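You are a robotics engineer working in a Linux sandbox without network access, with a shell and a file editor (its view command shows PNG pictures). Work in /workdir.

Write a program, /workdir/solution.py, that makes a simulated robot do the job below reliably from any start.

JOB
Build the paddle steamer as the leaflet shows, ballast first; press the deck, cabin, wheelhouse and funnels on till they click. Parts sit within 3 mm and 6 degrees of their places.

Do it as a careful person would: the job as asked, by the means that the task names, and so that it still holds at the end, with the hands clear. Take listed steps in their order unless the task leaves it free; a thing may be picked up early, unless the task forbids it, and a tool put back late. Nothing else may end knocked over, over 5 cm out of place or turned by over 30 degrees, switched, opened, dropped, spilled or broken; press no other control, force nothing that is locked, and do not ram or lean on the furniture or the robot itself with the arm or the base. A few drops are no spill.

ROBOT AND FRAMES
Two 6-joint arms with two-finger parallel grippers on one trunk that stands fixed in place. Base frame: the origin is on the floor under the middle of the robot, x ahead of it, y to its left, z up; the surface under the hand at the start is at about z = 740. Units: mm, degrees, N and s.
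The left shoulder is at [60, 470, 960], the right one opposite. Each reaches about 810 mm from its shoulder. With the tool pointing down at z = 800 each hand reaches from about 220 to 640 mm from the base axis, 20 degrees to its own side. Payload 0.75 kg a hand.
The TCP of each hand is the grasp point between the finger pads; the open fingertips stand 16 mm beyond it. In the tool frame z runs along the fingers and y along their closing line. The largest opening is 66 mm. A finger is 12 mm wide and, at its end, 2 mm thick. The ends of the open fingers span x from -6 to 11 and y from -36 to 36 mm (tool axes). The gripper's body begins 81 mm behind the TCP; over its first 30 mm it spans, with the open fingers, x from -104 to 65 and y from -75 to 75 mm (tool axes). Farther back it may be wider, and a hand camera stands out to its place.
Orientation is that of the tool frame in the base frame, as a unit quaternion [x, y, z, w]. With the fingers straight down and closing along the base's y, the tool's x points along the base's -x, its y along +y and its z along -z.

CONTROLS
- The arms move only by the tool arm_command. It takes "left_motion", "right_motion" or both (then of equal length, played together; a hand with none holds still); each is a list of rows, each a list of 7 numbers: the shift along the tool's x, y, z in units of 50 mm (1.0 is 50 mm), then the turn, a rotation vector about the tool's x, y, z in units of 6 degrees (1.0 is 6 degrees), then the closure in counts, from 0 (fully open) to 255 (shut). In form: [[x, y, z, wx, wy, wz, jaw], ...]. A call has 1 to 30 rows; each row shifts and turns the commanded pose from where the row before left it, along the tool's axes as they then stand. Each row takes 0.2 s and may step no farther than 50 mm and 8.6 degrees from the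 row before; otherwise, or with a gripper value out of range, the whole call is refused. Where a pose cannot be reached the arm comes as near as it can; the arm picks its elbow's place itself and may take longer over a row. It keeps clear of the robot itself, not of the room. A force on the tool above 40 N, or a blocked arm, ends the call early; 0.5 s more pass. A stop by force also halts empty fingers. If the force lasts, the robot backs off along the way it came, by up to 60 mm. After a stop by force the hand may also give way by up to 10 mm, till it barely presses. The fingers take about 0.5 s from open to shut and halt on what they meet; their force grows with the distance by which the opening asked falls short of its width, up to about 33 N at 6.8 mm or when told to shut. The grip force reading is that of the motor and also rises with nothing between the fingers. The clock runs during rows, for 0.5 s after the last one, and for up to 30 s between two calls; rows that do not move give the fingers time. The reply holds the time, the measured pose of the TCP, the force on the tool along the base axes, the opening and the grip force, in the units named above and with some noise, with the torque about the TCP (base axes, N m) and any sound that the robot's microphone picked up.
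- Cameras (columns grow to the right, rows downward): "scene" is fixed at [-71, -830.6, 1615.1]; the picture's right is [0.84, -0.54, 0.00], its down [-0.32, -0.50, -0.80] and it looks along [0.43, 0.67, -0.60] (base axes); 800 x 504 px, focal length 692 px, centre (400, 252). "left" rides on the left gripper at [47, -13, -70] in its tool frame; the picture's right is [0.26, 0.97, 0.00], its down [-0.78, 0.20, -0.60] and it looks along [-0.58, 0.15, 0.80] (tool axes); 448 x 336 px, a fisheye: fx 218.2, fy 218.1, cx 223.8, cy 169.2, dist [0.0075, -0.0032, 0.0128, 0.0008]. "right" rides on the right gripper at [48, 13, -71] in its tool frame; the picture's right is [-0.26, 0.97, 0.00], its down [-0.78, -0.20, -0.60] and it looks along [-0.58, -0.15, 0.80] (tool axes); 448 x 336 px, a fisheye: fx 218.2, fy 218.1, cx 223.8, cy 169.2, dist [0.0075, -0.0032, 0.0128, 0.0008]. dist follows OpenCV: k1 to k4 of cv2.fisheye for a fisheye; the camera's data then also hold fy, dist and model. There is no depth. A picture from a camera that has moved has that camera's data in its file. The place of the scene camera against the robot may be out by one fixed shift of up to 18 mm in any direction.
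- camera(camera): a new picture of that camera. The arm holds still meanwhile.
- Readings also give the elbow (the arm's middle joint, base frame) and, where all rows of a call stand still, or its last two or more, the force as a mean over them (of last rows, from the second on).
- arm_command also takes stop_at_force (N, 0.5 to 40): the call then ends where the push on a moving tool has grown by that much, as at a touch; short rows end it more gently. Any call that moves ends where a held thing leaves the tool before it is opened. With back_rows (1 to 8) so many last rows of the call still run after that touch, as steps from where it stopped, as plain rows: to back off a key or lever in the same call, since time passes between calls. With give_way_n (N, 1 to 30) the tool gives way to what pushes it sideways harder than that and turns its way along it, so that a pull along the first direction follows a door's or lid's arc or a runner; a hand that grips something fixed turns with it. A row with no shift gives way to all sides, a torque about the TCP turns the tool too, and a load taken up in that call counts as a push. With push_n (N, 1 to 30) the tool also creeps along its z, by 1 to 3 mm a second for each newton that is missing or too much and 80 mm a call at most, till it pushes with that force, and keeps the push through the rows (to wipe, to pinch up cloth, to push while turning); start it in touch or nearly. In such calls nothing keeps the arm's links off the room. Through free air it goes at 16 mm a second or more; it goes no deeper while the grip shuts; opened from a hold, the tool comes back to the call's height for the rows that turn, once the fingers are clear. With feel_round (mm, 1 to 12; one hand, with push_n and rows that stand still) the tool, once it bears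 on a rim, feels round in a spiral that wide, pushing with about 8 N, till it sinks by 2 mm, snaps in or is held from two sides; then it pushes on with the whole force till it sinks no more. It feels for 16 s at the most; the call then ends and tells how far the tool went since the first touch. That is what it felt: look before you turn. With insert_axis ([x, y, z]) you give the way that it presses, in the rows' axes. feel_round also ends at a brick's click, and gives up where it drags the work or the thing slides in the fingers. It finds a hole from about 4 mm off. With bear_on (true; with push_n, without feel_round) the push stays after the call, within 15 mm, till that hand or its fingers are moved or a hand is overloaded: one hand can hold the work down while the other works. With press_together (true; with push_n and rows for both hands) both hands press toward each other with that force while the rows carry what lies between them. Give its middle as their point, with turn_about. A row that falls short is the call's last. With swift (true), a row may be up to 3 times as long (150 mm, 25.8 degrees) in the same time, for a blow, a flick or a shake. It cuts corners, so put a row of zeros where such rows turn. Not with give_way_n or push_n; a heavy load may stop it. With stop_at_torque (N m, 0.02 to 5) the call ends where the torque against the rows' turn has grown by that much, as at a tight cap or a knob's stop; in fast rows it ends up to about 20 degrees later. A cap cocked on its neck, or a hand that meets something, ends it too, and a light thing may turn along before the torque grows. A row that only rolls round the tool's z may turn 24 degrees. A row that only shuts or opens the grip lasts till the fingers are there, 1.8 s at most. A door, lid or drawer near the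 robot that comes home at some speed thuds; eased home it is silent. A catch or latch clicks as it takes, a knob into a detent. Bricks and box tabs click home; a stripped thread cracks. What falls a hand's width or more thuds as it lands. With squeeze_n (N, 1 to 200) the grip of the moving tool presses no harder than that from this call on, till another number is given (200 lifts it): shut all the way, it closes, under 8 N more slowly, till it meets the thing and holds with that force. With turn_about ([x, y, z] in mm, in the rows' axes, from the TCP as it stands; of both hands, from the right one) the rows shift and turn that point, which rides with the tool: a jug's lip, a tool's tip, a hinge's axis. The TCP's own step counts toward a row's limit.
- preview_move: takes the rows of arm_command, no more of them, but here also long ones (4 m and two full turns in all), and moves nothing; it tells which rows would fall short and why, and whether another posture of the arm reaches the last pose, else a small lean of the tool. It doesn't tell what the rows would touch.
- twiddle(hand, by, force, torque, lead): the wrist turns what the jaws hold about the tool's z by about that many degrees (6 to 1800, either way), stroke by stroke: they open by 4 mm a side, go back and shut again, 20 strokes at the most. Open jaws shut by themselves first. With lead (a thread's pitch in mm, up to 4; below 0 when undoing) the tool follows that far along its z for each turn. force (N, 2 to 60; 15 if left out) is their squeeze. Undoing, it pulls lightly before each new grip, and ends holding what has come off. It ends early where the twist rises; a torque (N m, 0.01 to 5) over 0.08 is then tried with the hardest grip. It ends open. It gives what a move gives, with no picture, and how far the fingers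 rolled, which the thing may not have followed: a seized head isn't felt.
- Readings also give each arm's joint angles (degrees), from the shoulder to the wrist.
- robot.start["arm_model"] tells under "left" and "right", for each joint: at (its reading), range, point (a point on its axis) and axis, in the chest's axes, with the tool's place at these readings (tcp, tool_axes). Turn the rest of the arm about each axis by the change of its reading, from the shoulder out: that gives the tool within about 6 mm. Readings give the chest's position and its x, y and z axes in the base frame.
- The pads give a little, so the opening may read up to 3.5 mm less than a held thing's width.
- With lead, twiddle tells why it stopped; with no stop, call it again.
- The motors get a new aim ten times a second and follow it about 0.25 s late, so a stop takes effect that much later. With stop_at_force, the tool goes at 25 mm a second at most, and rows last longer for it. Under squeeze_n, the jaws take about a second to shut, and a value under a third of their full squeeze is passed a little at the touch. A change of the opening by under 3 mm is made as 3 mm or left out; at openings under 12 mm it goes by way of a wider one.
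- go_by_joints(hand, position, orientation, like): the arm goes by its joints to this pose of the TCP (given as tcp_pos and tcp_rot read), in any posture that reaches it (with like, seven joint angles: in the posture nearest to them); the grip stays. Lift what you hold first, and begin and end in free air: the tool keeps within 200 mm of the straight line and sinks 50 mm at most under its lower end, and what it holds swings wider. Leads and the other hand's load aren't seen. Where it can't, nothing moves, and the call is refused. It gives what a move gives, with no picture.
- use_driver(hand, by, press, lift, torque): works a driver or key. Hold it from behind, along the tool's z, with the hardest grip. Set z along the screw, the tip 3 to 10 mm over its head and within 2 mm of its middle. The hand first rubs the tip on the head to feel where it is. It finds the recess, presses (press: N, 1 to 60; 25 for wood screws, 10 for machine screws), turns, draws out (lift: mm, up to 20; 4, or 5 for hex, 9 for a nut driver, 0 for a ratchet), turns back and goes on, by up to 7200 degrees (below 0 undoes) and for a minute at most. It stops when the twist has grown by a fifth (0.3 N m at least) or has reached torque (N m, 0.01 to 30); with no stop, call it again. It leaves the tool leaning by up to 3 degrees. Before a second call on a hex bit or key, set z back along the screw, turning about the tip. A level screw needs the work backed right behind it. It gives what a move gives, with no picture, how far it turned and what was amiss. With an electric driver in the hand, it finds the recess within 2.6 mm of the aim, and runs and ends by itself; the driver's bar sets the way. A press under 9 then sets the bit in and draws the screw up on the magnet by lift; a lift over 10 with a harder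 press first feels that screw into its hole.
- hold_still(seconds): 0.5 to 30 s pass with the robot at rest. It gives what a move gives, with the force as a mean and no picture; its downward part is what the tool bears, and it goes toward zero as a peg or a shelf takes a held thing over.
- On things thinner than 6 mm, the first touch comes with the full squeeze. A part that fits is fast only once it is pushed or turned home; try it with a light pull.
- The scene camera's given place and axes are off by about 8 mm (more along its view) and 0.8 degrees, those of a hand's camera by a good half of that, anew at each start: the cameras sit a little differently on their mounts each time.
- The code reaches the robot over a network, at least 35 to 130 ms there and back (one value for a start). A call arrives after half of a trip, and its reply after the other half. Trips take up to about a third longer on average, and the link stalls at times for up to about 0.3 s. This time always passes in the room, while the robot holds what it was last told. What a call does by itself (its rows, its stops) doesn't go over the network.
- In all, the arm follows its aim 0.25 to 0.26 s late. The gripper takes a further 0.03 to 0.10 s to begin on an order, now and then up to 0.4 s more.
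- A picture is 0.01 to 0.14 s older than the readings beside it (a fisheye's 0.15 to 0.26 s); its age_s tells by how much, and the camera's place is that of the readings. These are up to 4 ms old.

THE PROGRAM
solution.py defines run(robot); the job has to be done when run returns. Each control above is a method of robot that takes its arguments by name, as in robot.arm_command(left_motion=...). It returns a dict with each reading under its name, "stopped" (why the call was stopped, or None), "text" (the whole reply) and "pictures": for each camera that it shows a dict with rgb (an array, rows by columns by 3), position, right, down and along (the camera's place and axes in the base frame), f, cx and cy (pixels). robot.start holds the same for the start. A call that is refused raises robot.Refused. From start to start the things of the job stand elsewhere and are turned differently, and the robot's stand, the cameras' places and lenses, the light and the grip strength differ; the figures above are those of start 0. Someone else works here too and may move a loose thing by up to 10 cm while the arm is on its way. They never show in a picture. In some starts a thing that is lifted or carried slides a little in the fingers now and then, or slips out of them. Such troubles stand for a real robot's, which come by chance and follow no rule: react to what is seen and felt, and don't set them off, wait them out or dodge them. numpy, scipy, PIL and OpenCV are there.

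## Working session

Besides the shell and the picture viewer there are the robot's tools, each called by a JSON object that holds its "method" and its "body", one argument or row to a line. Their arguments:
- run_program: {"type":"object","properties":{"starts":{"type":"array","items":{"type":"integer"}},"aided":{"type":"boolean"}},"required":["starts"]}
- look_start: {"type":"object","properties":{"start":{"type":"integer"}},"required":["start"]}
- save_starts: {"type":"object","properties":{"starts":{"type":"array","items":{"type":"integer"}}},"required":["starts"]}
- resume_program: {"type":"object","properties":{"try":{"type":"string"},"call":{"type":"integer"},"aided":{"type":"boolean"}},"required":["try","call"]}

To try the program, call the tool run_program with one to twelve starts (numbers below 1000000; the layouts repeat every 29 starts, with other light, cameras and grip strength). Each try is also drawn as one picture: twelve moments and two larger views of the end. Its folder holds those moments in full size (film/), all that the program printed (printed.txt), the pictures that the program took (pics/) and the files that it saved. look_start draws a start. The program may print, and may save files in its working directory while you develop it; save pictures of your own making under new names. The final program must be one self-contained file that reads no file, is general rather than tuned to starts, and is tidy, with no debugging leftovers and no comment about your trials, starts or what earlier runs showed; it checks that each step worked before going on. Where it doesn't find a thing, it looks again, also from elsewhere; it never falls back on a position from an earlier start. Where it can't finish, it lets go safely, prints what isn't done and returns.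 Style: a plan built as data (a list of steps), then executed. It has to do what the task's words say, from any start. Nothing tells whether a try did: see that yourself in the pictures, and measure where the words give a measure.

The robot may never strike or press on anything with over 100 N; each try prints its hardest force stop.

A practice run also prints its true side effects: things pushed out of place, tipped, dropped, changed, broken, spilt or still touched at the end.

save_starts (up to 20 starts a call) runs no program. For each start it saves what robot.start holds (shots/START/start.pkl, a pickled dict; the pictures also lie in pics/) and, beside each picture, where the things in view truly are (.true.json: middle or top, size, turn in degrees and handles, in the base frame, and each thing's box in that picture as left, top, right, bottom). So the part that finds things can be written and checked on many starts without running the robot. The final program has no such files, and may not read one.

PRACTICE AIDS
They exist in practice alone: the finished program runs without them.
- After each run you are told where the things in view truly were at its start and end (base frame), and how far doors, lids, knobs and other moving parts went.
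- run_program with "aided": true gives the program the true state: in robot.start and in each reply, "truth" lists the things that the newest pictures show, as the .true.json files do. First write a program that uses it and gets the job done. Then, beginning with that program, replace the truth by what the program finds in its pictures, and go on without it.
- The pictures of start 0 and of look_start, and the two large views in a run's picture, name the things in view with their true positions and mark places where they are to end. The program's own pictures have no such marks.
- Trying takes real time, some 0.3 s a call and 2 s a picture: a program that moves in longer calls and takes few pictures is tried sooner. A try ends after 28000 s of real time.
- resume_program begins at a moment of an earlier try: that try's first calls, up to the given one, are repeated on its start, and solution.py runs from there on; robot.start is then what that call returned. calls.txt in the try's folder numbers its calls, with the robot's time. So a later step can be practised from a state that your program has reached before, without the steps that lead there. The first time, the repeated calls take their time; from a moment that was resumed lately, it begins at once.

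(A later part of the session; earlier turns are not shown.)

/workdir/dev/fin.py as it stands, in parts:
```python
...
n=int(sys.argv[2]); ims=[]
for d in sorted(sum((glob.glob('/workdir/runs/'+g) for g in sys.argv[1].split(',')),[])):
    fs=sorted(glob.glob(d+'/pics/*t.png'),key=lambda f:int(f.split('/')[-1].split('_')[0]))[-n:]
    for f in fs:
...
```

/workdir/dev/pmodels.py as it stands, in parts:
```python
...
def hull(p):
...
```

View /workdir/v/m.png

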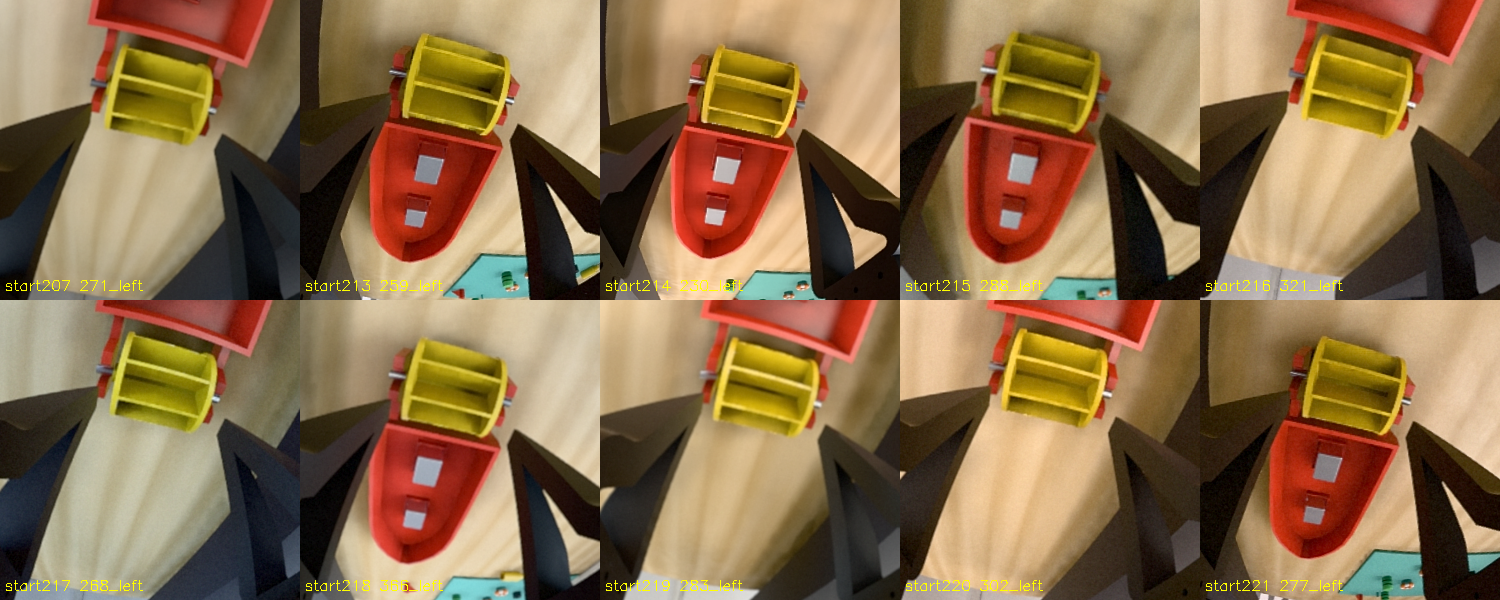

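{"method": "run_program", "body": {
  "starts": [222,223,224,225,226,227,228,229,230,231]
}}

```text
start 222: the program ran to its end; ended at 1403 s after 707 calls; force stops 0; side effects: none; picture: runs/037_start222/film.png
truly, at the start (base frame, mm): toy steamer hull middle [506.0, 73.0, 760.0], turned -33.0 degrees; ballast block middle [559.0, 278.0, 758.0], turned -176.0 degrees; ballast block middle [496.0, 262.0, 758.0], turned -74.0 degrees; paddle wheel middle [540.0, 458.0, 774.0], turned -96.0 degrees; funnel top middle [580.0, -195.0, 755.0], turned -90.0 degrees; toy lifebuoy middle [500.0, -195.0, 760.0], turned -90.0 degrees; toy barrel middle [447.0, -188.0, 762.0], turned 111.0 degrees; funnel top middle [493.0, -155.0, 755.0], turned -92.0 degrees; toy lifebuoy middle [500.0, -275.0, 760.0], turned -90.0 degrees; toy barrel middle [460.0, -433.0, 754.0], turned -38.0 degrees; toy mast middle [610.0, -360.0, 796.0], turned -90.0 degrees; toy pennant middle [390.0, -441.0, 744.0], turned 42.0 degrees; steamer deck middle [737.0, 364.0, 761.0], turned -96.0 degrees; steamer cabin middle [638.0, 432.0, 770.0], turned -96.0 degrees; wheelhouse middle [447.0, 509.0, 755.0], turned -152.0 degrees; steamer funnel middle [680.0, -224.0, 758.0], turned -171.0 degrees
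truly, at the end (base frame, mm): toy steamer hull middle [274.0, -18.0, 760.0], turned -90.0 degrees; paddle wheel middle [275.0, 99.0, 770.0], turned -89.0 degrees; funnel top middle [274.0, 13.0, 852.0], turned -17.0 degrees; toy lifebuoy middle [299.0, 47.0, 783.0], turned 75.0 degrees; toy barrel middle [251.0, -86.0, 792.0], turned 126.0 degrees; funnel top middle [274.0, -14.0, 852.0], turned 17.0 degrees; toy lifebuoy middle [252.0, 46.0, 783.0], turned 164.0 degrees; toy barrel middle [295.0, -86.0, 792.0], turned -24.0 degrees; toy mast middle [273.0, -120.0, 826.0], turned -166.0 degrees; toy pennant middle [273.0, -108.0, 859.0], turned -91.0 degrees; steamer deck middle [273.0, -42.0, 781.0], turned -90.0 degrees; steamer cabin middle [274.0, -18.0, 800.0], turned -91.0 degrees; wheelhouse middle [273.0, -46.0, 823.0], turned -91.0 degrees; steamer funnel middle [274.0, 13.0, 831.0], turned 163.0 degrees; steamer funnel middle [274.0, -14.0, 831.0], turned -136.0 degrees; small toy parts board middle [540.0, -280.0, 751.0], turned -90.0 degrees
paddle wheel: the wheel has slid in the fingers
The paddle steamer is built.

start 223: the program ran to its end; ended at 1546 s after 773 calls; force stops 0; side effects: none; picture: runs/037_start223/film.png
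truly, at the start (base frame, mm): toy steamer hull middle [505.0, 10.0, 760.0], turned -162.0 degrees; ballast block middle [506.0, 220.0, 750.0], turned 176.0 degrees; ballast block middle [529.0, 283.0, 758.0], turned -141.0 degrees; paddle wheel middle [515.0, 436.0, 774.0], turned -90.0 degrees; funnel top middle [617.0, -232.0, 755.0], turned 166.0 degrees; toy lifebuoy middle [500.0, -195.0, 760.0], turned -90.0 degrees; toy barrel middle [418.0, -332.0, 762.0], turned 37.0 degrees; funnel top middle [546.0, -234.0, 755.0], turned -89.0 degrees; toy lifebuoy middle [500.0, -275.0, 760.0], turned -90.0 degrees; toy barrel middle [366.0, -279.0, 754.0], turned -143.0 degrees; toy mast middle [610.0, -360.0, 796.0], turned -90.0 degrees; toy pennant middle [475.0, -342.0, 759.0], turned 86.0 degrees; steamer deck middle [720.0, 363.0, 761.0], turned -90.0 degrees; steamer cabin middle [615.0, 420.0, 770.0], turned -90.0 degrees; wheelhouse middle [471.0, 509.0, 760.0], turned 51.0 degrees; steamer funnel middle [681.0, -215.0, 758.0], turned 72.0 degrees
truly, at the end (base frame, mm): toy steamer hull middle [279.0, -20.0, 760.0], turned -89.0 degrees; paddle wheel middle [277.0, 97.0, 770.0], turned 91.0 degrees; funnel top middle [278.0, 12.0, 852.0], turned -119.0 degrees; toy lifebuoy middle [302.0, 45.0, 783.0], turned 76.0 degrees; toy barrel middle [302.0, -88.0, 792.0], turned 130.0 degrees; funnel top middle [279.0, -16.0, 852.0], turned -44.0 degrees; toy lifebuoy middle [254.0, 44.0, 783.0], turned 166.0 degrees; toy barrel middle [258.0, -88.0, 792.0], turned -113.0 degrees; toy mast middle [281.0, -122.0, 826.0], turned -160.0 degrees; toy pennant middle [281.0, -110.0, 859.0], turned -90.0 degrees; steamer deck middle [279.0, -44.0, 781.0], turned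 -89.0 degrees; steamer cabin middle [279.0, -20.0, 800.0], turned -89.0 degrees; wheelhouse middle [279.0, -48.0, 823.0], turned 91.0 degrees; steamer funnel middle [279.0, 11.0, 831.0], turned 134.0 degrees; steamer funnel middle [279.0, -16.0, 831.0], turned 1.0 degrees; small toy parts board middle [540.0, -280.0, 751.0], turned -90.0 degrees
fore ballast: the ballast has slid in the fingers
The paddle steamer is built.

start 224: the program ran to its end; ended at 1504 s after 727 calls; force stops 0; side effects: none; picture: runs/037_start224/film.png
truly, at the start (base frame, mm): toy steamer hull middle [495.0, -101.0, 760.0], turned 168.0 degrees; ballast block middle [520.0, 279.0, 758.0], turned -99.0 degrees; ballast block middle [508.0, 161.0, 750.0], turned 1.0 degrees; paddle wheel middle [540.0, 373.0, 774.0], turned -99.0 degrees; funnel top middle [627.0, -319.0, 755.0], turned 177.0 degrees; toy lifebuoy middle [500.0, -295.0, 760.0], turned -90.0 degrees; toy barrel middle [444.0, -460.0, 762.0], turned -125.0 degrees; funnel top middle [665.0, -307.0, 755.0], turned 1.0 degrees; toy lifebuoy middle [500.0, -375.0, 760.0], turned -90.0 degrees; toy barrel middle [425.0, -525.0, 754.0], turned 25.0 degrees; toy mast middle [610.0, -460.0, 796.0], turned -90.0 degrees; toy pennant middle [393.0, -380.0, 759.0], turned -96.0 degrees; steamer deck middle [731.0, 269.0, 761.0], turned -99.0 degrees; steamer cabin middle [636.0, 341.0, 770.0], turned -99.0 degrees; wheelhouse middle [615.0, 213.0, 763.0], turned -99.0 degrees; steamer funnel middle [544.0, -325.0, 758.0], turned 63.0 degrees
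truly, at the end (base frame, mm): toy steamer hull middle [277.0, -13.0, 760.0], turned -89.0 degrees; paddle wheel middle [276.0, 103.0, 770.0], turned 91.0 degrees; funnel top middle [277.0, -9.0, 852.0], turned -134.0 degrees; toy lifebuoy middle [300.0, 52.0, 783.0], turned 62.0 degrees; toy barrel middle [257.0, -81.0, 792.0], turned 116.0 degrees; funnel top middle [277.0, 19.0, 852.0], turned 62.0 degrees; toy lifebuoy middle [251.0, 51.0, 783.0], turned -179.0 degrees; toy barrel middle [302.0, -80.0, 792.0], turned 23.0 degrees; toy mast middle [280.0, -115.0, 826.0], turned -150.0 degrees; toy pennant middle [279.0, -103.0, 859.0], turned -89.0 degrees; steamer deck middle [278.0, -37.0, 781.0], turned -89.0 degrees; steamer cabin middle [277.0, -13.0, 800.0], turned -89.0 degrees; wheelhouse middle [278.0, -41.0, 823.0], turned -88.0 degrees; steamer funnel middle [277.0, 18.0, 831.0], turned 167.0 degrees; steamer funnel middle [277.0, -9.0, 831.0], turned -44.0 degrees; small toy parts board middle [539.0, -380.0, 751.0], turned -90.0 degrees
The paddle steamer is built.

start 225: the program ran to its end; ended at 1379 s after 684 calls; force stops 0; side effects: none; picture: runs/037_start225/film.png
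truly, at the start (base frame, mm): toy steamer hull middle [470.0, 30.0, 760.0], turned 88.0 degrees; ballast block middle [534.0, 406.0, 758.0], turned -105.0 degrees; ballast block middle [548.0, 323.0, 758.0], turned -38.0 degrees; paddle wheel middle [563.0, 498.0, 774.0], turned -105.0 degrees; funnel top middle [580.0, -195.0, 755.0], turned -90.0 degrees; toy lifebuoy middle [500.0, -195.0, 760.0], turned -90.0 degrees; toy barrel middle [391.0, -406.0, 762.0], turned -78.0 degrees; funnel top middle [580.0, -275.0, 755.0], turned -90.0 degrees; toy lifebuoy middle [500.0, -275.0, 760.0], turned -90.0 degrees; toy barrel middle [443.0, -428.0, 754.0], turned -154.0 degrees; toy mast middle [610.0, -360.0, 796.0], turned -90.0 degrees; toy pennant middle [381.0, -237.0, 759.0], turned -81.0 degrees; steamer deck middle [743.0, 375.0, 761.0], turned -105.0 degrees; steamer cabin middle [656.0, 457.0, 770.0], turned -105.0 degrees; wheelhouse middle [623.0, 331.0, 763.0], turned -105.0 degrees; steamer funnel middle [663.0, -227.0, 758.0], turned -178.0 degrees
truly, at the end (base frame, mm): toy steamer hull middle [285.0, -14.0, 760.0], turned -90.0 degrees; paddle wheel middle [286.0, 103.0, 770.0], turned 90.0 degrees; funnel top middle [285.0, -10.0, 852.0], turned 30.0 degrees; toy lifebuoy middle [261.0, 51.0, 783.0], turned 150.0 degrees; toy barrel middle [263.0, -82.0, 792.0], turned -94.0 degrees; funnel top middle [285.0, 16.0, 852.0], turned -106.0 degrees; toy lifebuoy middle [309.0, 50.0, 783.0], turned 75.0 degrees; toy barrel middle [307.0, -83.0, 792.0], turned 55.0 degrees; toy mast middle [284.0, -116.0, 826.0], turned 145.0 degrees; toy pennant middle [284.0, -104.0, 859.0], turned -91.0 degrees; steamer deck middle [285.0, -38.0, 781.0],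 turned -91.0 degrees; steamer cabin middle [285.0, -14.0, 800.0], turned -91.0 degrees; wheelhouse middle [285.0, -42.0, 823.0], turned 89.0 degrees; steamer funnel middle [285.0, 17.0, 831.0], turned -145.0 degrees; steamer funnel middle [285.0, -10.0, 831.0], turned 0.0 degrees; small toy parts board middle [540.0, -280.0, 751.0], turned -90.0 degrees
The paddle steamer is built.

start 226: the program ran to its end; ended at 1451 s after 720 calls; force stops 0; side effects: none; picture: runs/037_start226/film.png
truly, at the start (base frame, mm): toy steamer hull middle [523.0, 105.0, 760.0], turned -50.0 degrees; ballast block middle [557.0, 332.0, 758.0], turned -149.0 degrees; ballast block middle [534.0, 263.0, 750.0], turned -170.0 degrees; paddle wheel middle [447.0, 521.0, 765.0], turned -46.0 degrees; funnel top middle [580.0, -195.0, 755.0], turned -90.0 degrees; toy lifebuoy middle [500.0, -195.0, 760.0], turned -90.0 degrees; toy barrel middle [365.0, -190.0, 754.0], turned 51.0 degrees; funnel top middle [582.0, -237.0, 755.0], turned 111.0 degrees; toy lifebuoy middle [500.0, -275.0, 760.0], turned -90.0 degrees; toy barrel middle [404.0, -387.0, 762.0], turned -89.0 degrees; toy mast middle [610.0, -360.0, 796.0], turned -90.0 degrees; toy pennant middle [411.0, -441.0, 751.0], turned 73.0 degrees; steamer deck middle [739.0, 402.0, 761.0], turned -93.0 degrees; steamer cabin middle [637.0, 464.0, 770.0], turned -93.0 degrees; wheelhouse middle [647.0, 308.0, 763.0], turned 47.0 degrees; steamer funnel middle [660.0, -195.0, 771.0], turned -90.0 degrees
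truly, at the end (base frame, mm): toy steamer hull middle [278.0, -18.0, 760.0], turned -89.0 degrees; paddle wheel middle [277.0, 99.0, 770.0], turned 91.0 degrees; funnel top middle [278.0, 14.0, 852.0], turned -62.0 degrees; toy lifebuoy middle [253.0, 45.0, 783.0], turned 150.0 degrees; toy barrel middle [257.0, -86.0, 792.0], turned -36.0 degrees; funnel top middle [278.0, -13.0, 852.0], turned 171.0 degrees; toy lifebuoy middle [301.0, 47.0, 783.0], turned 91.0 degrees; toy barrel middle [301.0, -86.0, 792.0], turned -45.0 degrees; toy mast middle [280.0, -120.0, 826.0], turned 147.0 degrees; toy pennant middle [280.0, -108.0, 859.0], turned -89.0 degrees; steamer deck middle [278.0, -42.0, 781.0], turned -89.0 degrees; steamer cabin middle [278.0, -18.0, 800.0], turned -89.0 degrees; wheelhouse middle [278.0, -46.0, 823.0], turned -89.0 degrees; steamer funnel middle [278.0, -14.0, 831.0], turned -1.0 degrees; steamer funnel middle [278.0, 13.0, 831.0], turned -137.0 degrees; small toy parts board middle [541.0, -280.0, 751.0], turned -90.0 degrees
The paddle steamer is built.

start 227: the program ran to its end; ended at 1386 s after 736 calls; force stops 0; side effects: none; picture: runs/037_start227/film.png
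truly, at the start (base frame, mm): toy steamer hull middle [477.0, 6.0, 760.0], turned 37.0 degrees; ballast block middle [514.0, 275.0, 758.0], turned -89.0 degrees; ballast block middle [515.0, 205.0, 758.0], turned -89.0 degrees; paddle wheel middle [518.0, 371.0, 774.0], turned -89.0 degrees; funnel top middle [578.0, -331.0, 755.0], turned 68.0 degrees; toy lifebuoy middle [500.0, -295.0, 760.0], turned -90.0 degrees; toy barrel middle [351.0, -531.0, 754.0], turned -179.0 degrees; funnel top middle [623.0, -332.0, 755.0], turned -59.0 degrees; toy lifebuoy middle [500.0, -375.0, 760.0], turned -90.0 degrees; toy barrel middle [432.0, -534.0, 754.0], turned 78.0 degrees; toy mast middle [610.0, -460.0, 796.0], turned -90.0 degrees; toy pennant middle [316.0, -348.0, 751.0], turned -40.0 degrees; steamer deck middle [724.0, 302.0, 761.0], turned -89.0 degrees; steamer cabin middle [618.0, 357.0, 770.0], turned -89.0 degrees; wheelhouse middle [627.0, 202.0, 763.0], turned 73.0 degrees; steamer funnel middle [660.0, -295.0, 771.0], turned -90.0 degrees
truly, at the end (base frame, mm): toy steamer hull middle [279.0, -18.0, 760.0], turned -90.0 degrees; paddle wheel middle [278.0, 100.0, 770.0], turned -90.0 degrees; funnel top middle [279.0, -13.0, 852.0], turned -8.0 degrees; toy lifebuoy middle [302.0, 47.0, 783.0], turned 91.0 degrees; toy barrel middle [300.0, -86.0, 792.0], turned 77.0 degrees; funnel top middle [280.0, 13.0, 852.0], turned -89.0 degrees; toy lifebuoy middle [256.0, 47.0, 783.0], turned 151.0 degrees; toy barrel middle [257.0, -85.0, 792.0], turned -27.0 degrees; toy mast middle [278.0, -119.0, 826.0], turned -116.0 degrees; toy pennant middle [279.0, -107.0, 859.0], turned -90.0 degrees; steamer deck middle [279.0, -42.0, 781.0], turned -90.0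 degrees; steamer cabin middle [279.0, -18.0, 800.0], turned -90.0 degrees; wheelhouse middle [279.0, -46.0, 823.0], turned 90.0 degrees; steamer funnel middle [279.0, 13.0, 831.0], turned -31.0 degrees; steamer funnel middle [279.0, -14.0, 831.0], turned -29.0 degrees; small toy parts board middle [540.0, -380.0, 751.0], turned -90.0 degrees
starboard lifebuoy: the starboard lifebuoy does not go home
starboard lifebuoy: the starboard lifebuoy does not go home
starboard lifebuoy: the starboard lifebuoy does not go home
starboard lifebuoy: the starboard lifebuoy does not go home
The paddle steamer is built.

start 228: the program ran to its end; ended at 1397 s after 722 calls; force stops 0; side effects: none; picture: runs/037_start228/film.png
truly, at the start (base frame, mm): toy steamer hull middle [491.0, 86.0, 760.0], turned 12.0 degrees; ballast block middle [540.0, 276.0, 758.0], turned 137.0 degrees; ballast block middle [518.0, 504.0, 756.0], turned -54.0 degrees; paddle wheel middle [552.0, 440.0, 774.0], turned -86.0 degrees; funnel top middle [544.0, -219.0, 755.0], turned -145.0 degrees; toy lifebuoy middle [500.0, -195.0, 760.0], turned -90.0 degrees; toy barrel middle [404.0, -208.0, 762.0], turned 50.0 degrees; funnel top middle [580.0, -275.0, 755.0], turned -90.0 degrees; toy lifebuoy middle [500.0, -275.0, 760.0], turned -90.0 degrees; toy barrel middle [364.0, -336.0, 754.0], turned -36.0 degrees; toy mast middle [610.0, -360.0, 796.0], turned -90.0 degrees; toy pennant middle [316.0, -310.0, 751.0], turned 9.0 degrees; steamer deck middle [762.0, 379.0, 761.0], turned -86.0 degrees; steamer cabin middle [653.0, 430.0, 770.0], turned -86.0 degrees; wheelhouse middle [657.0, 269.0, 763.0], turned -4.0 degrees; steamer funnel middle [623.0, -197.0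, 758.0], turned 17.0 degrees
truly, at the end (base frame, mm): toy steamer hull middle [275.0, -19.0, 760.0], turned -90.0 degrees; paddle wheel middle [275.0, 98.0, 770.0], turned 90.0 degrees; funnel top middle [275.0, 12.0, 852.0], turned 19.0 degrees; toy lifebuoy middle [251.0, 46.0, 783.0], turned 120.0 degrees; toy barrel middle [297.0, -87.0, 792.0], turned 96.0 degrees; funnel top middle [275.0, -15.0, 852.0], turned -30.0 degrees; toy lifebuoy middle [299.0, 45.0, 783.0], turned 60.0 degrees; toy barrel middle [253.0, -86.0, 792.0], turned -6.0 degrees; toy mast middle [275.0, -121.0, 826.0], turned 136.0 degrees; toy pennant middle [275.0, -109.0, 859.0], turned -91.0 degrees; steamer deck middle [275.0, -43.0, 781.0], turned -90.0 degrees; steamer cabin middle [275.0, -19.0, 800.0], turned -90.0 degrees; wheelhouse middle [275.0, -47.0, 823.0], turned -90.0 degrees; steamer funnel middle [275.0, 12.0, 831.0], turned -119.0 degrees; steamer funnel middle [275.0, -15.0, 831.0], turned 14.0 degrees; small toy parts board middle [540.0, -280.0, 751.0], turned -90.0 degrees
The paddle steamer is built.

start 229: the program ran to its end; ended at 1457 s after 767 calls; force stops 0; side effects: none; picture: runs/037_start229/film.png
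truly, at the start (base frame, mm): toy steamer hull middle [468.0, 57.0, 760.0], turned 50.0 degrees; ballast block middle [536.0, 374.0, 758.0], turned -99.0 degrees; ballast block middle [502.0, 280.0, 758.0], turned -45.0 degrees; paddle wheel middle [556.0, 469.0, 774.0], turned -99.0 degrees; funnel top middle [516.0, -156.0, 755.0], turned -87.0 degrees; toy lifebuoy middle [500.0, -195.0, 760.0], turned -90.0 degrees; toy barrel middle [244.0, -255.0, 754.0], turned -11.0 degrees; funnel top middle [580.0, -275.0, 755.0], turned -90.0 degrees; toy lifebuoy middle [500.0, -275.0, 760.0], turned -90.0 degrees; toy barrel middle [280.0, -205.0, 754.0], turned -101.0 degrees; toy mast middle [610.0, -360.0, 796.0], turned -90.0 degrees; toy pennant middle [446.0, -194.0, 759.0], turned 144.0 degrees; steamer deck middle [747.0, 364.0, 761.0], turned -99.0 degrees; steamer cabin middle [652.0, 437.0, 770.0], turned -99.0 degrees; wheelhouse middle [632.0, 308.0, 763.0], turned -99.0 degrees; steamer funnel middle [574.0, -202.0, 758.0], turned -47.0 degrees
truly, at the end (base frame, mm): toy steamer hull middle [275.0, -18.0, 760.0], turned -90.0 degrees; paddle wheel middle [275.0, 99.0, 770.0], turned -90.0 degrees; funnel top middle [275.0, 13.0, 852.0], turned -134.0 degrees; toy lifebuoy middle [299.0, 46.0, 783.0], turned 121.0 degrees; toy barrel middle [298.0, -85.0, 792.0], turned -101.0 degrees; funnel top middle [275.0, -14.0, 852.0], turned 135.0 degrees; toy lifebuoy middle [250.0, 46.0, 783.0], turned 135.0 degrees; toy barrel middle [253.0, -86.0, 792.0], turned 92.0 degrees; toy mast middle [276.0, -119.0, 826.0], turned -47.0 degrees; toy pennant middle [276.0, -108.0, 859.0], turned -90.0 degrees; steamer deck middle [275.0, -42.0, 781.0], turned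 -90.0 degrees; steamer cabin middle [275.0, -18.0, 800.0], turned -90.0 degrees; wheelhouse middle [275.0, -46.0, 823.0], turned -90.0 degrees; steamer funnel middle [275.0, 13.0, 831.0], turned -17.0 degrees; steamer funnel middle [275.0, -14.0, 831.0], turned -145.0 degrees; small toy parts board middle [541.0, -277.0, 751.0], turned -90.0 degrees
starboard barrel: the barrel is not where it was
The paddle steamer is built.

start 230: the program ran to its end; ended at 1683 s after 825 calls; force stops 0; side effects: none; picture: runs/037_start230/film.png
truly, at the start (base frame, mm): toy steamer hull middle [471.0, -71.0, 760.0], turned -30.0 degrees; ballast block middle [484.0, 423.0, 750.0], turned -28.0 degrees; ballast block middle [501.0, 156.0, 758.0], turned -154.0 degrees; paddle wheel middle [515.0, 336.0, 774.0], turned -90.0 degrees; funnel top middle [607.0, -336.0, 755.0], turned 132.0 degrees; toy lifebuoy middle [500.0, -295.0, 760.0], turned -90.0 degrees; toy barrel middle [228.0, -401.0, 754.0], turned -13.0 degrees; funnel top middle [506.0, -241.0, 752.0], turned -137.0 degrees; toy lifebuoy middle [500.0, -375.0, 760.0], turned -90.0 degrees; toy barrel middle [285.0, -289.0, 754.0], turned 155.0 degrees; toy mast middle [610.0, -460.0, 796.0], turned -90.0 degrees; toy pennant middle [437.0, -467.0, 759.0], turned -79.0 degrees; steamer deck middle [720.0, 263.0, 761.0], turned -90.0 degrees; steamer cabin middle [615.0, 320.0, 770.0], turned -90.0 degrees; wheelhouse middle [595.0, 176.0, 763.0], turned 46.0 degrees; steamer funnel middle [695.0, -341.0, 758.0], turned 166.0 degrees
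truly, at the end (base frame, mm): toy steamer hull middle [278.0, -23.0, 760.0], turned -90.0 degrees; paddle wheel middle [278.0, 94.0, 770.0], turned 91.0 degrees; funnel top middle [277.0, 8.0, 852.0], turned 70.0 degrees; toy lifebuoy middle [302.0, 41.0, 783.0], turned 45.0 degrees; toy barrel middle [257.0, -91.0, 792.0], turned -118.0 degrees; funnel top middle [278.0, -19.0, 852.0], turned -135.0 degrees; toy lifebuoy middle [254.0, 42.0, 783.0], turned 164.0 degrees; toy barrel middle [300.0, -90.0, 792.0], turned 46.0 degrees; toy mast middle [279.0, -125.0, 826.0], turned -45.0 degrees; toy pennant middle [279.0, -113.0, 859.0], turned -90.0 degrees; steamer deck middle [278.0, -47.0, 781.0], turned -90.0 degrees; steamer cabin middle [278.0, -23.0, 800.0], turned -90.0 degrees; wheelhouse middle [278.0, -51.0, 823.0], turned -90.0 degrees; steamer funnel middle [278.0, -19.0, 831.0], turned -13.0 degrees; steamer funnel middle [278.0, 8.0, 831.0], turned 179.0 degrees; small toy parts board middle [540.0, -380.0, 751.0], turned -90.0 degrees
deck: the left arm fell short: stopped in row 4 (left hand): the held thing left the tool; the c
deck: the left arm fell short: stopped in row 5 (left hand): the held thing left the tool; the c
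The paddle steamer is built.

start 231: the program ran to its end; ended at 1383 s after 712 calls; force stops 0; side effects: none; picture: runs/037_start231/film.png
truly, at the start (base frame, mm): toy steamer hull middle [469.0, 11.0, 760.0], turned 114.0 degrees; ballast block middle [496.0, 327.0, 758.0], turned -92.0 degrees; ballast block middle [500.0, 237.0, 758.0], turned -101.0 degrees; paddle wheel middle [505.0, 423.0, 774.0], turned -92.0 degrees; funnel top middle [541.0, -274.0, 755.0], turned 101.0 degrees; toy lifebuoy middle [500.0, -245.0, 760.0], turned -90.0 degrees; toy barrel middle [420.0, -454.0, 762.0], turned -126.0 degrees; funnel top middle [499.0, -191.0, 752.0], turned 134.0 degrees; toy lifebuoy middle [500.0, -325.0, 760.0], turned -90.0 degrees; toy barrel middle [329.0, -290.0, 754.0], turned 42.0 degrees; toy mast middle [610.0, -410.0, 796.0], turned -90.0 degrees; toy pennant middle [239.0, -280.0, 751.0], turned -114.0 degrees; steamer deck middle [707.0, 342.0, 761.0], turned -92.0 degrees; steamer cabin middle [604.0, 403.0, 770.0], turned -92.0 degrees; wheelhouse middle [611.0, 251.0, 763.0], turned -173.0 degrees; steamer funnel middle [667.0, -256.0, 758.0], turned -165.0 degrees
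truly, at the end (base frame, mm): toy steamer hull middle [285.0, -15.0, 760.0], turned -88.0 degrees; paddle wheel middle [282.0, 102.0, 770.0], turned 92.0 degrees; funnel top middle [285.0, -10.0, 852.0], turned 56.0 degrees; toy lifebuoy middle [259.0, 49.0, 783.0], turned 121.0 degrees; toy barrel middle [265.0, -83.0, 792.0], turned 145.0 degrees; funnel top middle [284.0, 17.0, 852.0], turned 133.0 degrees; toy lifebuoy middle [306.0, 50.0, 783.0], turned 91.0 degrees; toy barrel middle [309.0, -81.0, 792.0], turned 42.0 degrees; toy mast middle [288.0, -116.0, 826.0], turned -48.0 degrees; toy pennant middle [288.0, -105.0, 859.0], turned -88.0 degrees; steamer deck middle [286.0, -38.0, 781.0], turned -88.0 degrees; steamer cabin middle [285.0, -15.0, 800.0], turned -88.0 degrees; wheelhouse middle [286.0, -42.0, 823.0], turned 92.0 degrees; steamer funnel middle [285.0, -11.0, 831.0], turned -148.0 degrees; steamer funnel middle [284.0, 16.0, 831.0], turned -147.0 degrees; small toy parts board middle [539.0, -330.0, 751.0], turned -90.0 degrees
hull: the hull has slid in the fingers
pennant: the pennant has slid in the fingers
The paddle steamer is built.
```

```bash
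cd /workdir; ls runs/037_start222 | head; cmp solution.py dev/solution_final_036.py && echo unchanged
cat > dev/meas.py <<'E'
"""End positions of batch 037 as reported, against each part's place on its carrier"""
import numpy as np
# hull(x,y,yaw) deck wheel cabin wheelhouse funnels tops barrels buoys mast pennant
R={222:dict(hull=(274,-18,-90),deck=(273,-42,-90),wheel=(275,99,-89),cabin=(274,-18,-91),wh=(273,-46,-91),f=[(274,13),(274,-14)],t=[(274,13),(274,-14)],b=[(251,-86),(295,-86)],l=[(299,47),(252,46)],m=(273,-120),p=(273,-108,-91)),
223:dict(hull=(279,-20,-89),deck=(279,-44,-89),wheel=(277,97,91),cabin=(279,-20,-89),wh=(279,-48,91),f=[(279,11),(279,-16)],t=[(278,12),(279,-16)],b=[(302,-88),(258,-88)],l=[(302,45),(254,44)],m=(281,-122),p=(281,-110,-90)),
224:dict(hull=(277,-13,-89),deck=(278,-37,-89),wheel=(276,103,91),cabin=(277,-13,-89),wh=(278,-41,-88),f=[(277,18),(277,-9)],t=[(277,-9),(277,19)],b=[(257,-81),(302,-80)],l=[(300,52),(251,51)],m=(280,-115),p=(279,-103,-89)),
225:dict(hull=(285,-14,-90),deck=(285,-38,-91),wheel=(286,103,90),cabin=(285,-14,-91),wh=(285,-42,89),f=[(285,17),(285,-10)],t=[(285,-10),(285,16)],b=[(263,-82),(307,-83)],l=[(261,51),(309,50)],m=(284,-116),p=(284,-104,-91)),
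226:dict(hull=(278,-18,-89),deck=(278,-42,-89),wheel=(277,99,91),cabin=(278,-18,-89),wh=(278,-46,-89),f=[(278,-14),(278,13)],t=[(278,14),(278,-13)],b=[(257,-86),(301,-86)],l=[(253,45),(301,47)],m=(280,-120),p=(280,-108,-89)),
227:dict(hull=(279,-18,-90),deck=(279,-42,-90),wheel=(278,100,-90),cabin=(279,-18,-90),wh=(279,-46,90),f=[(279,13),(279,-14)],t=[(279,-13),(280,13)],b=[(300,-86),(257,-85)],l=[(302,47),(256,47)],m=(278,-119),p=(279,-107,-90)),
228:dict(hull=(275,-19,-90),deck=(275,-43,-90),wheel=(275,98,90),cabin=(275,-19,-90),wh=(275,-47,-90),f=[(275,12),(275,-15)],t=[(275,12),(275,-15)],b=[(297,-87),(253,-86)],l=[(251,46),(299,45)],m=(275,-121),p=(275,-109,-91)),
229:dict(hull=(275,-18,-90),deck=(275,-42,-90),wheel=(275,99,-90),cabin=(275,-18,-90),wh=(275,-46,-90),f=[(275,13),(275,-14)],t=[(275,13),(275,-14)],b=[(298,-85),(253,-86)],l=[(299,46),(250,46)],m=(276,-119),p=(276,-108,-90)),
230:dict(hull=(278,-23,-90),deck=(278,-47,-90),wheel=(278,94,91),cabin=(278,-23,-90),wh=(278,-51,-90),f=[(278,-19),(278,8)],t=[(277,8),(278,-19)],b=[(257,-91),(300,-90)],l=[(302,41),(254,42)],m=(279,-125),p=(279,-113,-90)),
231:dict(hull=(285,-15,-88),deck=(286,-38,-88),wheel=(282,102,92),cabin=(285,-15,-88),wh=(286,-42,92),f=[(285,-11),(284,16)],t=[(285,-10),(284,17)],b=[(265,-83),(309,-81)],l=[(259,49),(306,50)],m=(288,-116),p=(288,-105,-88))}
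P=dict(deck=[(24,0)],wheel=[(-117,0)],cabin=[(0,0)],wh=[(28,0)],f=[(-31,0),(-4,0)],t=[(-31,0),(-4,0)],b=[(68,22),(68,-22)],l=[(-64,24),(-64,-24)],m=[(102,0)],p=[(90,0)])
for s,r in R.items():
    x,y,a=r['hull']; c,n=np.cos(np.radians(a)),np.sin(np.radians(a)); M=np.array([[c,n],[-n,c]]); e={}; g=0
    for k,pl in P.items():
        for v in (r[k] if isinstance(r[k],list) else [r[k]]):
            e[k]=max(e.get(k,0),min(np.linalg.norm(M@np.subtract(v[:2],(x,y))-q) for q in pl))
            if len(v)>2: m=180 if k in('wheel','wh') else 360; g=max(g,abs((v[2]-a+m/2)%m-m/2))
    k=max(e,key=e.get); print(s,'worst',k,round(e[k],1),'mm; worst turn',g)
E
python dev/meas.py
cat > dev/bal.py <<'E'
"""bal.py GLOB: the picture of each run that shows both ballast blocks in the hull best"""
import sys,glob,cv2,numpy as np
ims=[]
for d in sorted(glob.glob('/workdir/runs/'+sys.argv[1])):
    best=(0,None)
    for f in sorted(glob.glob(d+'/pics/*t.png'),key=lambda f:int(f.split('/')[-1].split('_')[0])):
        h=cv2.cvtColor(cv2.imread(f),cv2.COLOR_BGR2HSV); red=(((h[...,0]<8)|(h[...,0]>165))&(h[...,1]>90)&(h[...,2]>25)).astype('u1')
        if red.sum()<4000: continue
        grey=((h[...,1]<60)&(h[...,2]>90)).astype('u1'); n,lab,st,_=cv2.connectedComponentsWithStats(cv2.morphologyEx(grey,cv2.MORPH_OPEN,np.ones((3,3)))); A=[]
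        for i in range(1,n):
            if 120<st[i,4]<4000:
                m=(lab==i).astype('u1'); ring=cv2.dilate(m,np.ones((13,13)))>cv2.dilate(m,np.ones((7,7)))
                if red[ring].mean()>.7: A.append(st[i,4])
        if len(A)==2: best=(min(A),f)
    f=best[1]
    if not f: print('none',d); continue
    im=cv2.imread(f)[0:300,74:374]; im=(255*(im/255)**.8).astype('u1')
    cv2.putText(im,d.split('/')[-1][4:]+' '+f.split('/')[-1][:-4],(4,290),0,.5,(0,255,255),1); ims.append(im)
while len(ims)%5: ims.append(ims[0]*0)
cv2.imwrite('/workdir/v/m.png',np.vstack([np.hstack(ims[i:i+5]) for i in range(0,len(ims),5)]))
E
python dev/bal.py '037*'
```

```text
calls.txt
film
film.png
pics
printed.txt
solution.py
unchanged
222 worst l 2.0 mm; worst turn 1.0
223 worst t 1.1 mm; worst turn 1.0
224 worst b 1.9 mm; worst turn 1.0
225 worst wheel 1.0 mm; worst turn 1.0
226 worst t 1.1 mm; worst turn 0
227 worst m 1.4 mm; worst turn 0
228 worst b 1.0 mm; worst turn 1.0
229 worst b 1.4 mm; worst turn 0
230 worst b 1.0 mm; worst turn 1.0
231 worst b 1.2 mm; worst turn 0
none /workdir/runs/037_start225
none /workdir/runs/037_start226
```

View /workdir/v/m.png

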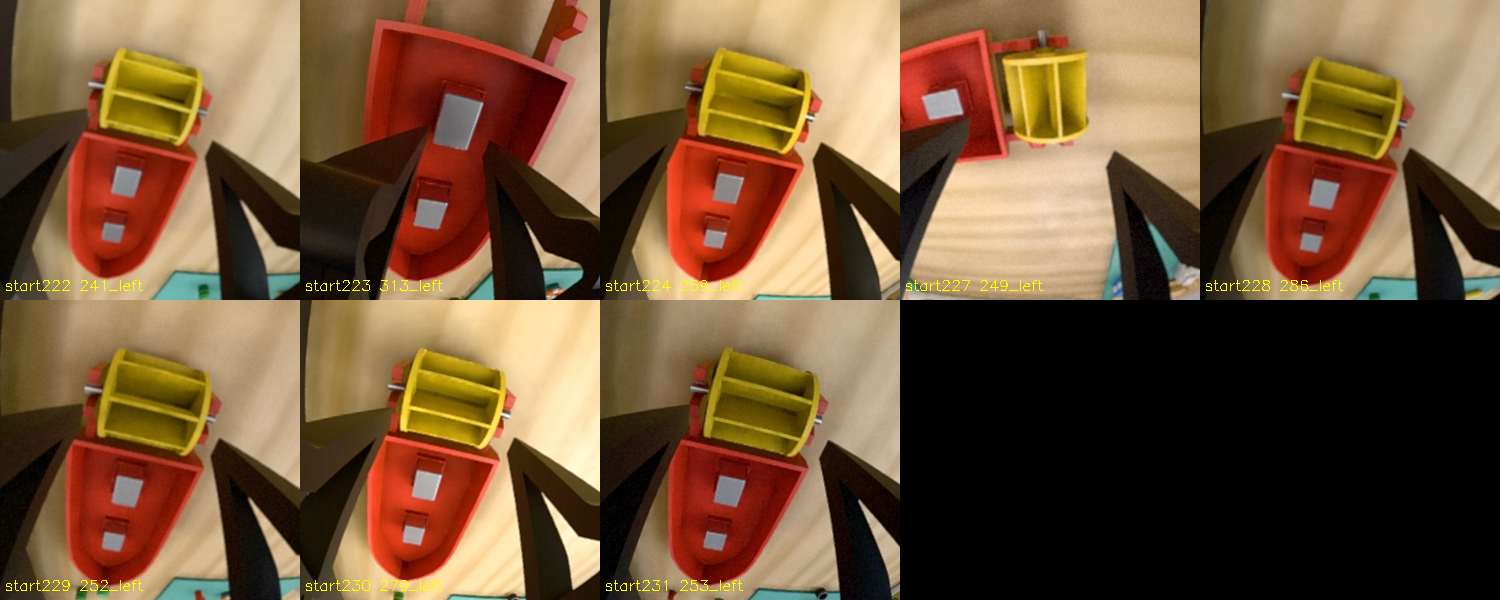

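```bash
cd /workdir; python - <<'E'
import glob,cv2,numpy as np
ims=[]
def pics(s): return sorted(glob.glob(f'runs/037_start{s}/pics/*t.png'),key=lambda f:int(f.split('/')[-1].split('_')[0]))
def tag(f):
    im=cv2.imread(f); im=(255*(im/255)**.8).astype('u1'); cv2.putText(im,f.split('/')[1][4:]+' '+f.split('/')[-1][:-4],(4,326),0,.5,(0,255,255),1); return im
for s in (225,226,227):
    fs=pics(s); R=[];Y=[]
    for f in fs:
        h=cv2.cvtColor(cv2.imread(f),cv2.COLOR_BGR2HSV); R.append((((h[...,0]<8)|(h[...,0]>165))&(h[...,1]>90)&(h[...,2]>25)).sum())
    big=[i for i,r in enumerate(R) if r>12000]; i=big[-1]
    print(s,[(fs[k].split('/')[-1][:-4],int(R[k])) for k in big[-8:]])
    k=max(j for j in range(len(R)) if R[j]>5000)
    ims+=[tag(fs[i]),tag(fs[k])]
cv2.imwrite('v/m.png',np.vstack([np.hstack(ims[0::2]),np.hstack(ims[1::2])]))
fs=pics(227); print([f.split('/')[-1][:-4] for f in fs if 370<int(f.split('/')[-1].split('_')[0])<500])
E
```

```text
225 [('186_left', 20414), ('189_left', 21814), ('207_left', 33423), ('211_left', 45673), ('220_left', 37981), ('238_left', 34428), ('243_left', 43429), ('250_left', 35328)]
226 [('144_left', 21592), ('148_left', 21166), ('217_left', 33078), ('220_left', 40183), ('228_left', 36279), ('244_left', 32329), ('248_left', 39704), ('253_left', 33882)]
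227 [('184_left', 44033), ('201_left', 39255), ('208_left', 49461), ('216_left', 38880), ('233_left', 12157), ('238_left', 13233), ('243_left', 13045), ('249_left', 15683)]
['371_right', '378_right', '380_right', '383_right', '386_right', '395_right', '398_right', '406_right', '408_right', '411_right', '415_right', '422_right', '426_right', '433_right', '437_right', '446_left', '449_left', '455_right', '461_right', '468_right', '474_right', '478_right', '487_right', '490_right', '493_right']
```

View /workdir/v/m.png

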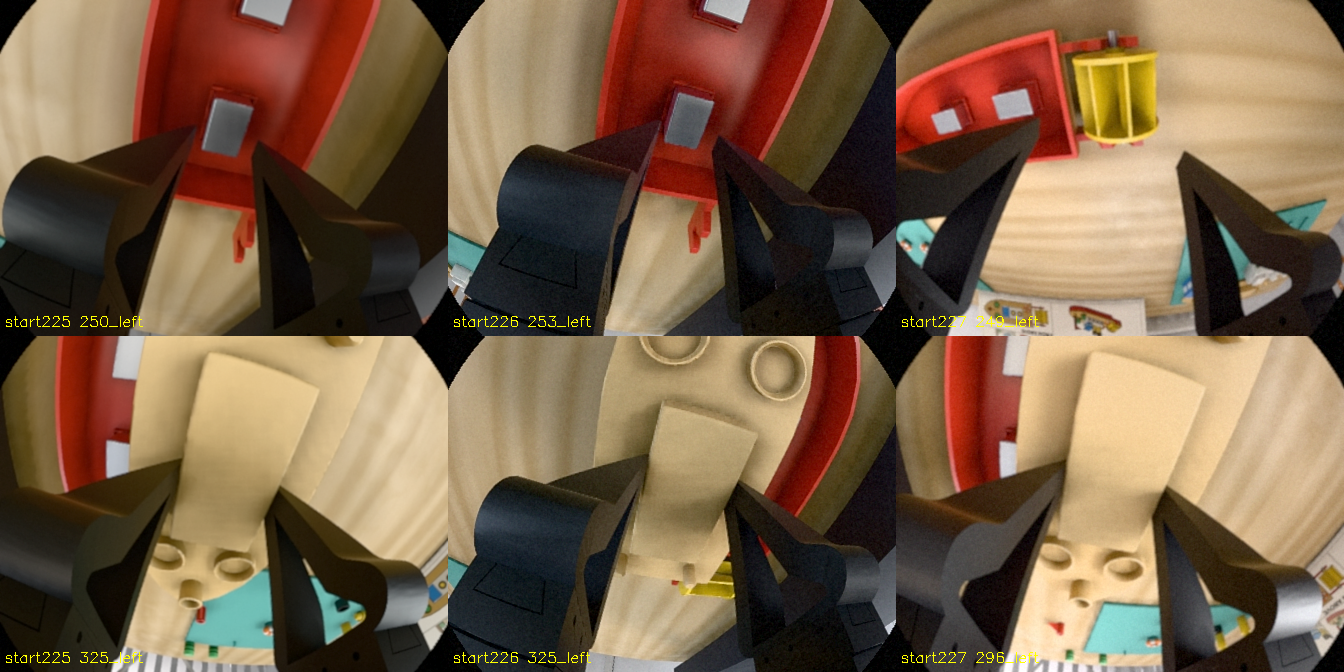

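```bash
cd /workdir; python - <<'E'
import cv2,numpy as np
ims=[]
for n in (411,415,422,426,437,461,474,478):
    im=cv2.imread(f'runs/037_start227/pics/{n}_right.png')[40:240,124:324]; im=cv2.resize((255*(im/255)**.8).astype('u1'),None,fx=1.8,fy=1.8,interpolation=cv2.INTER_CUBIC)
    cv2.putText(im,str(n),(4,16),0,.6,(0,255,255),1); ims.append(im)
cv2.imwrite('v/m.png',np.vstack([np.hstack(ims[:4]),np.hstack(ims[4:])]))
E
```

```text
(no output)
```

View /workdir/v/m.png

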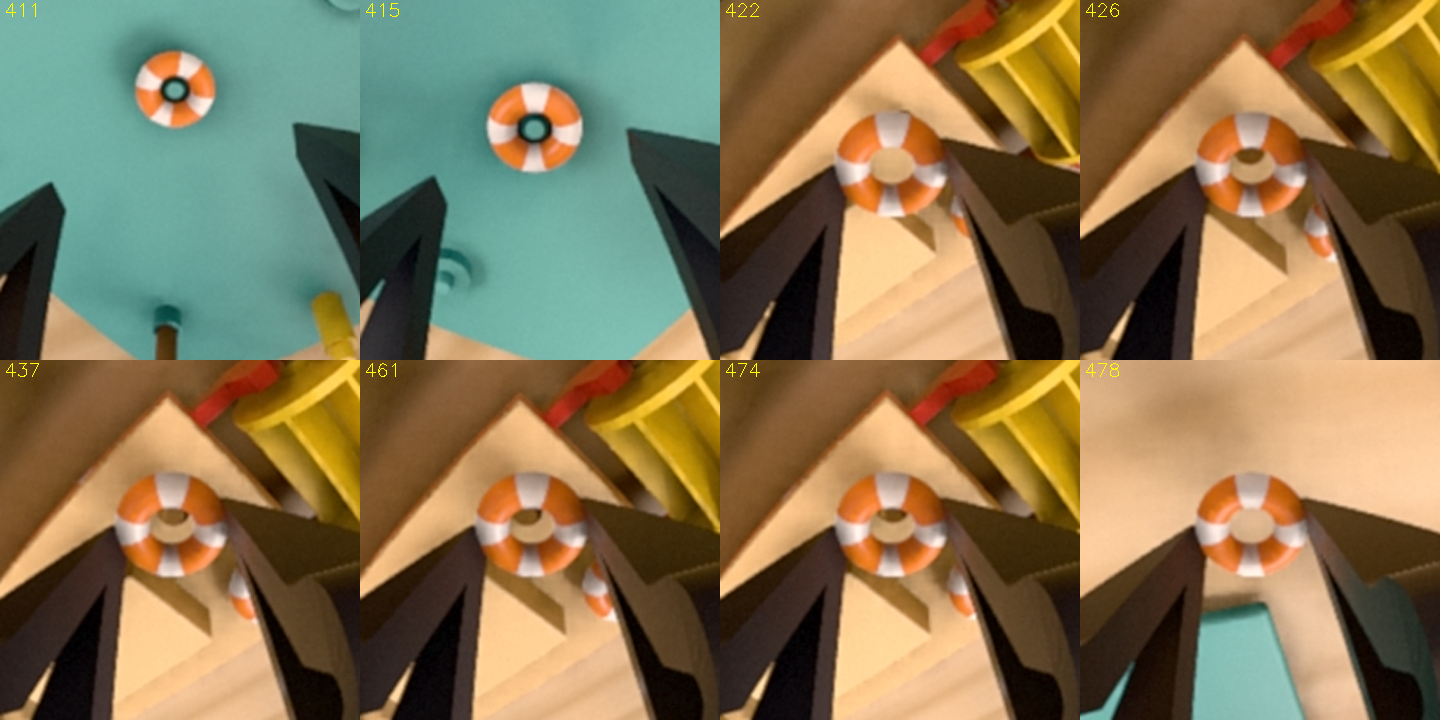

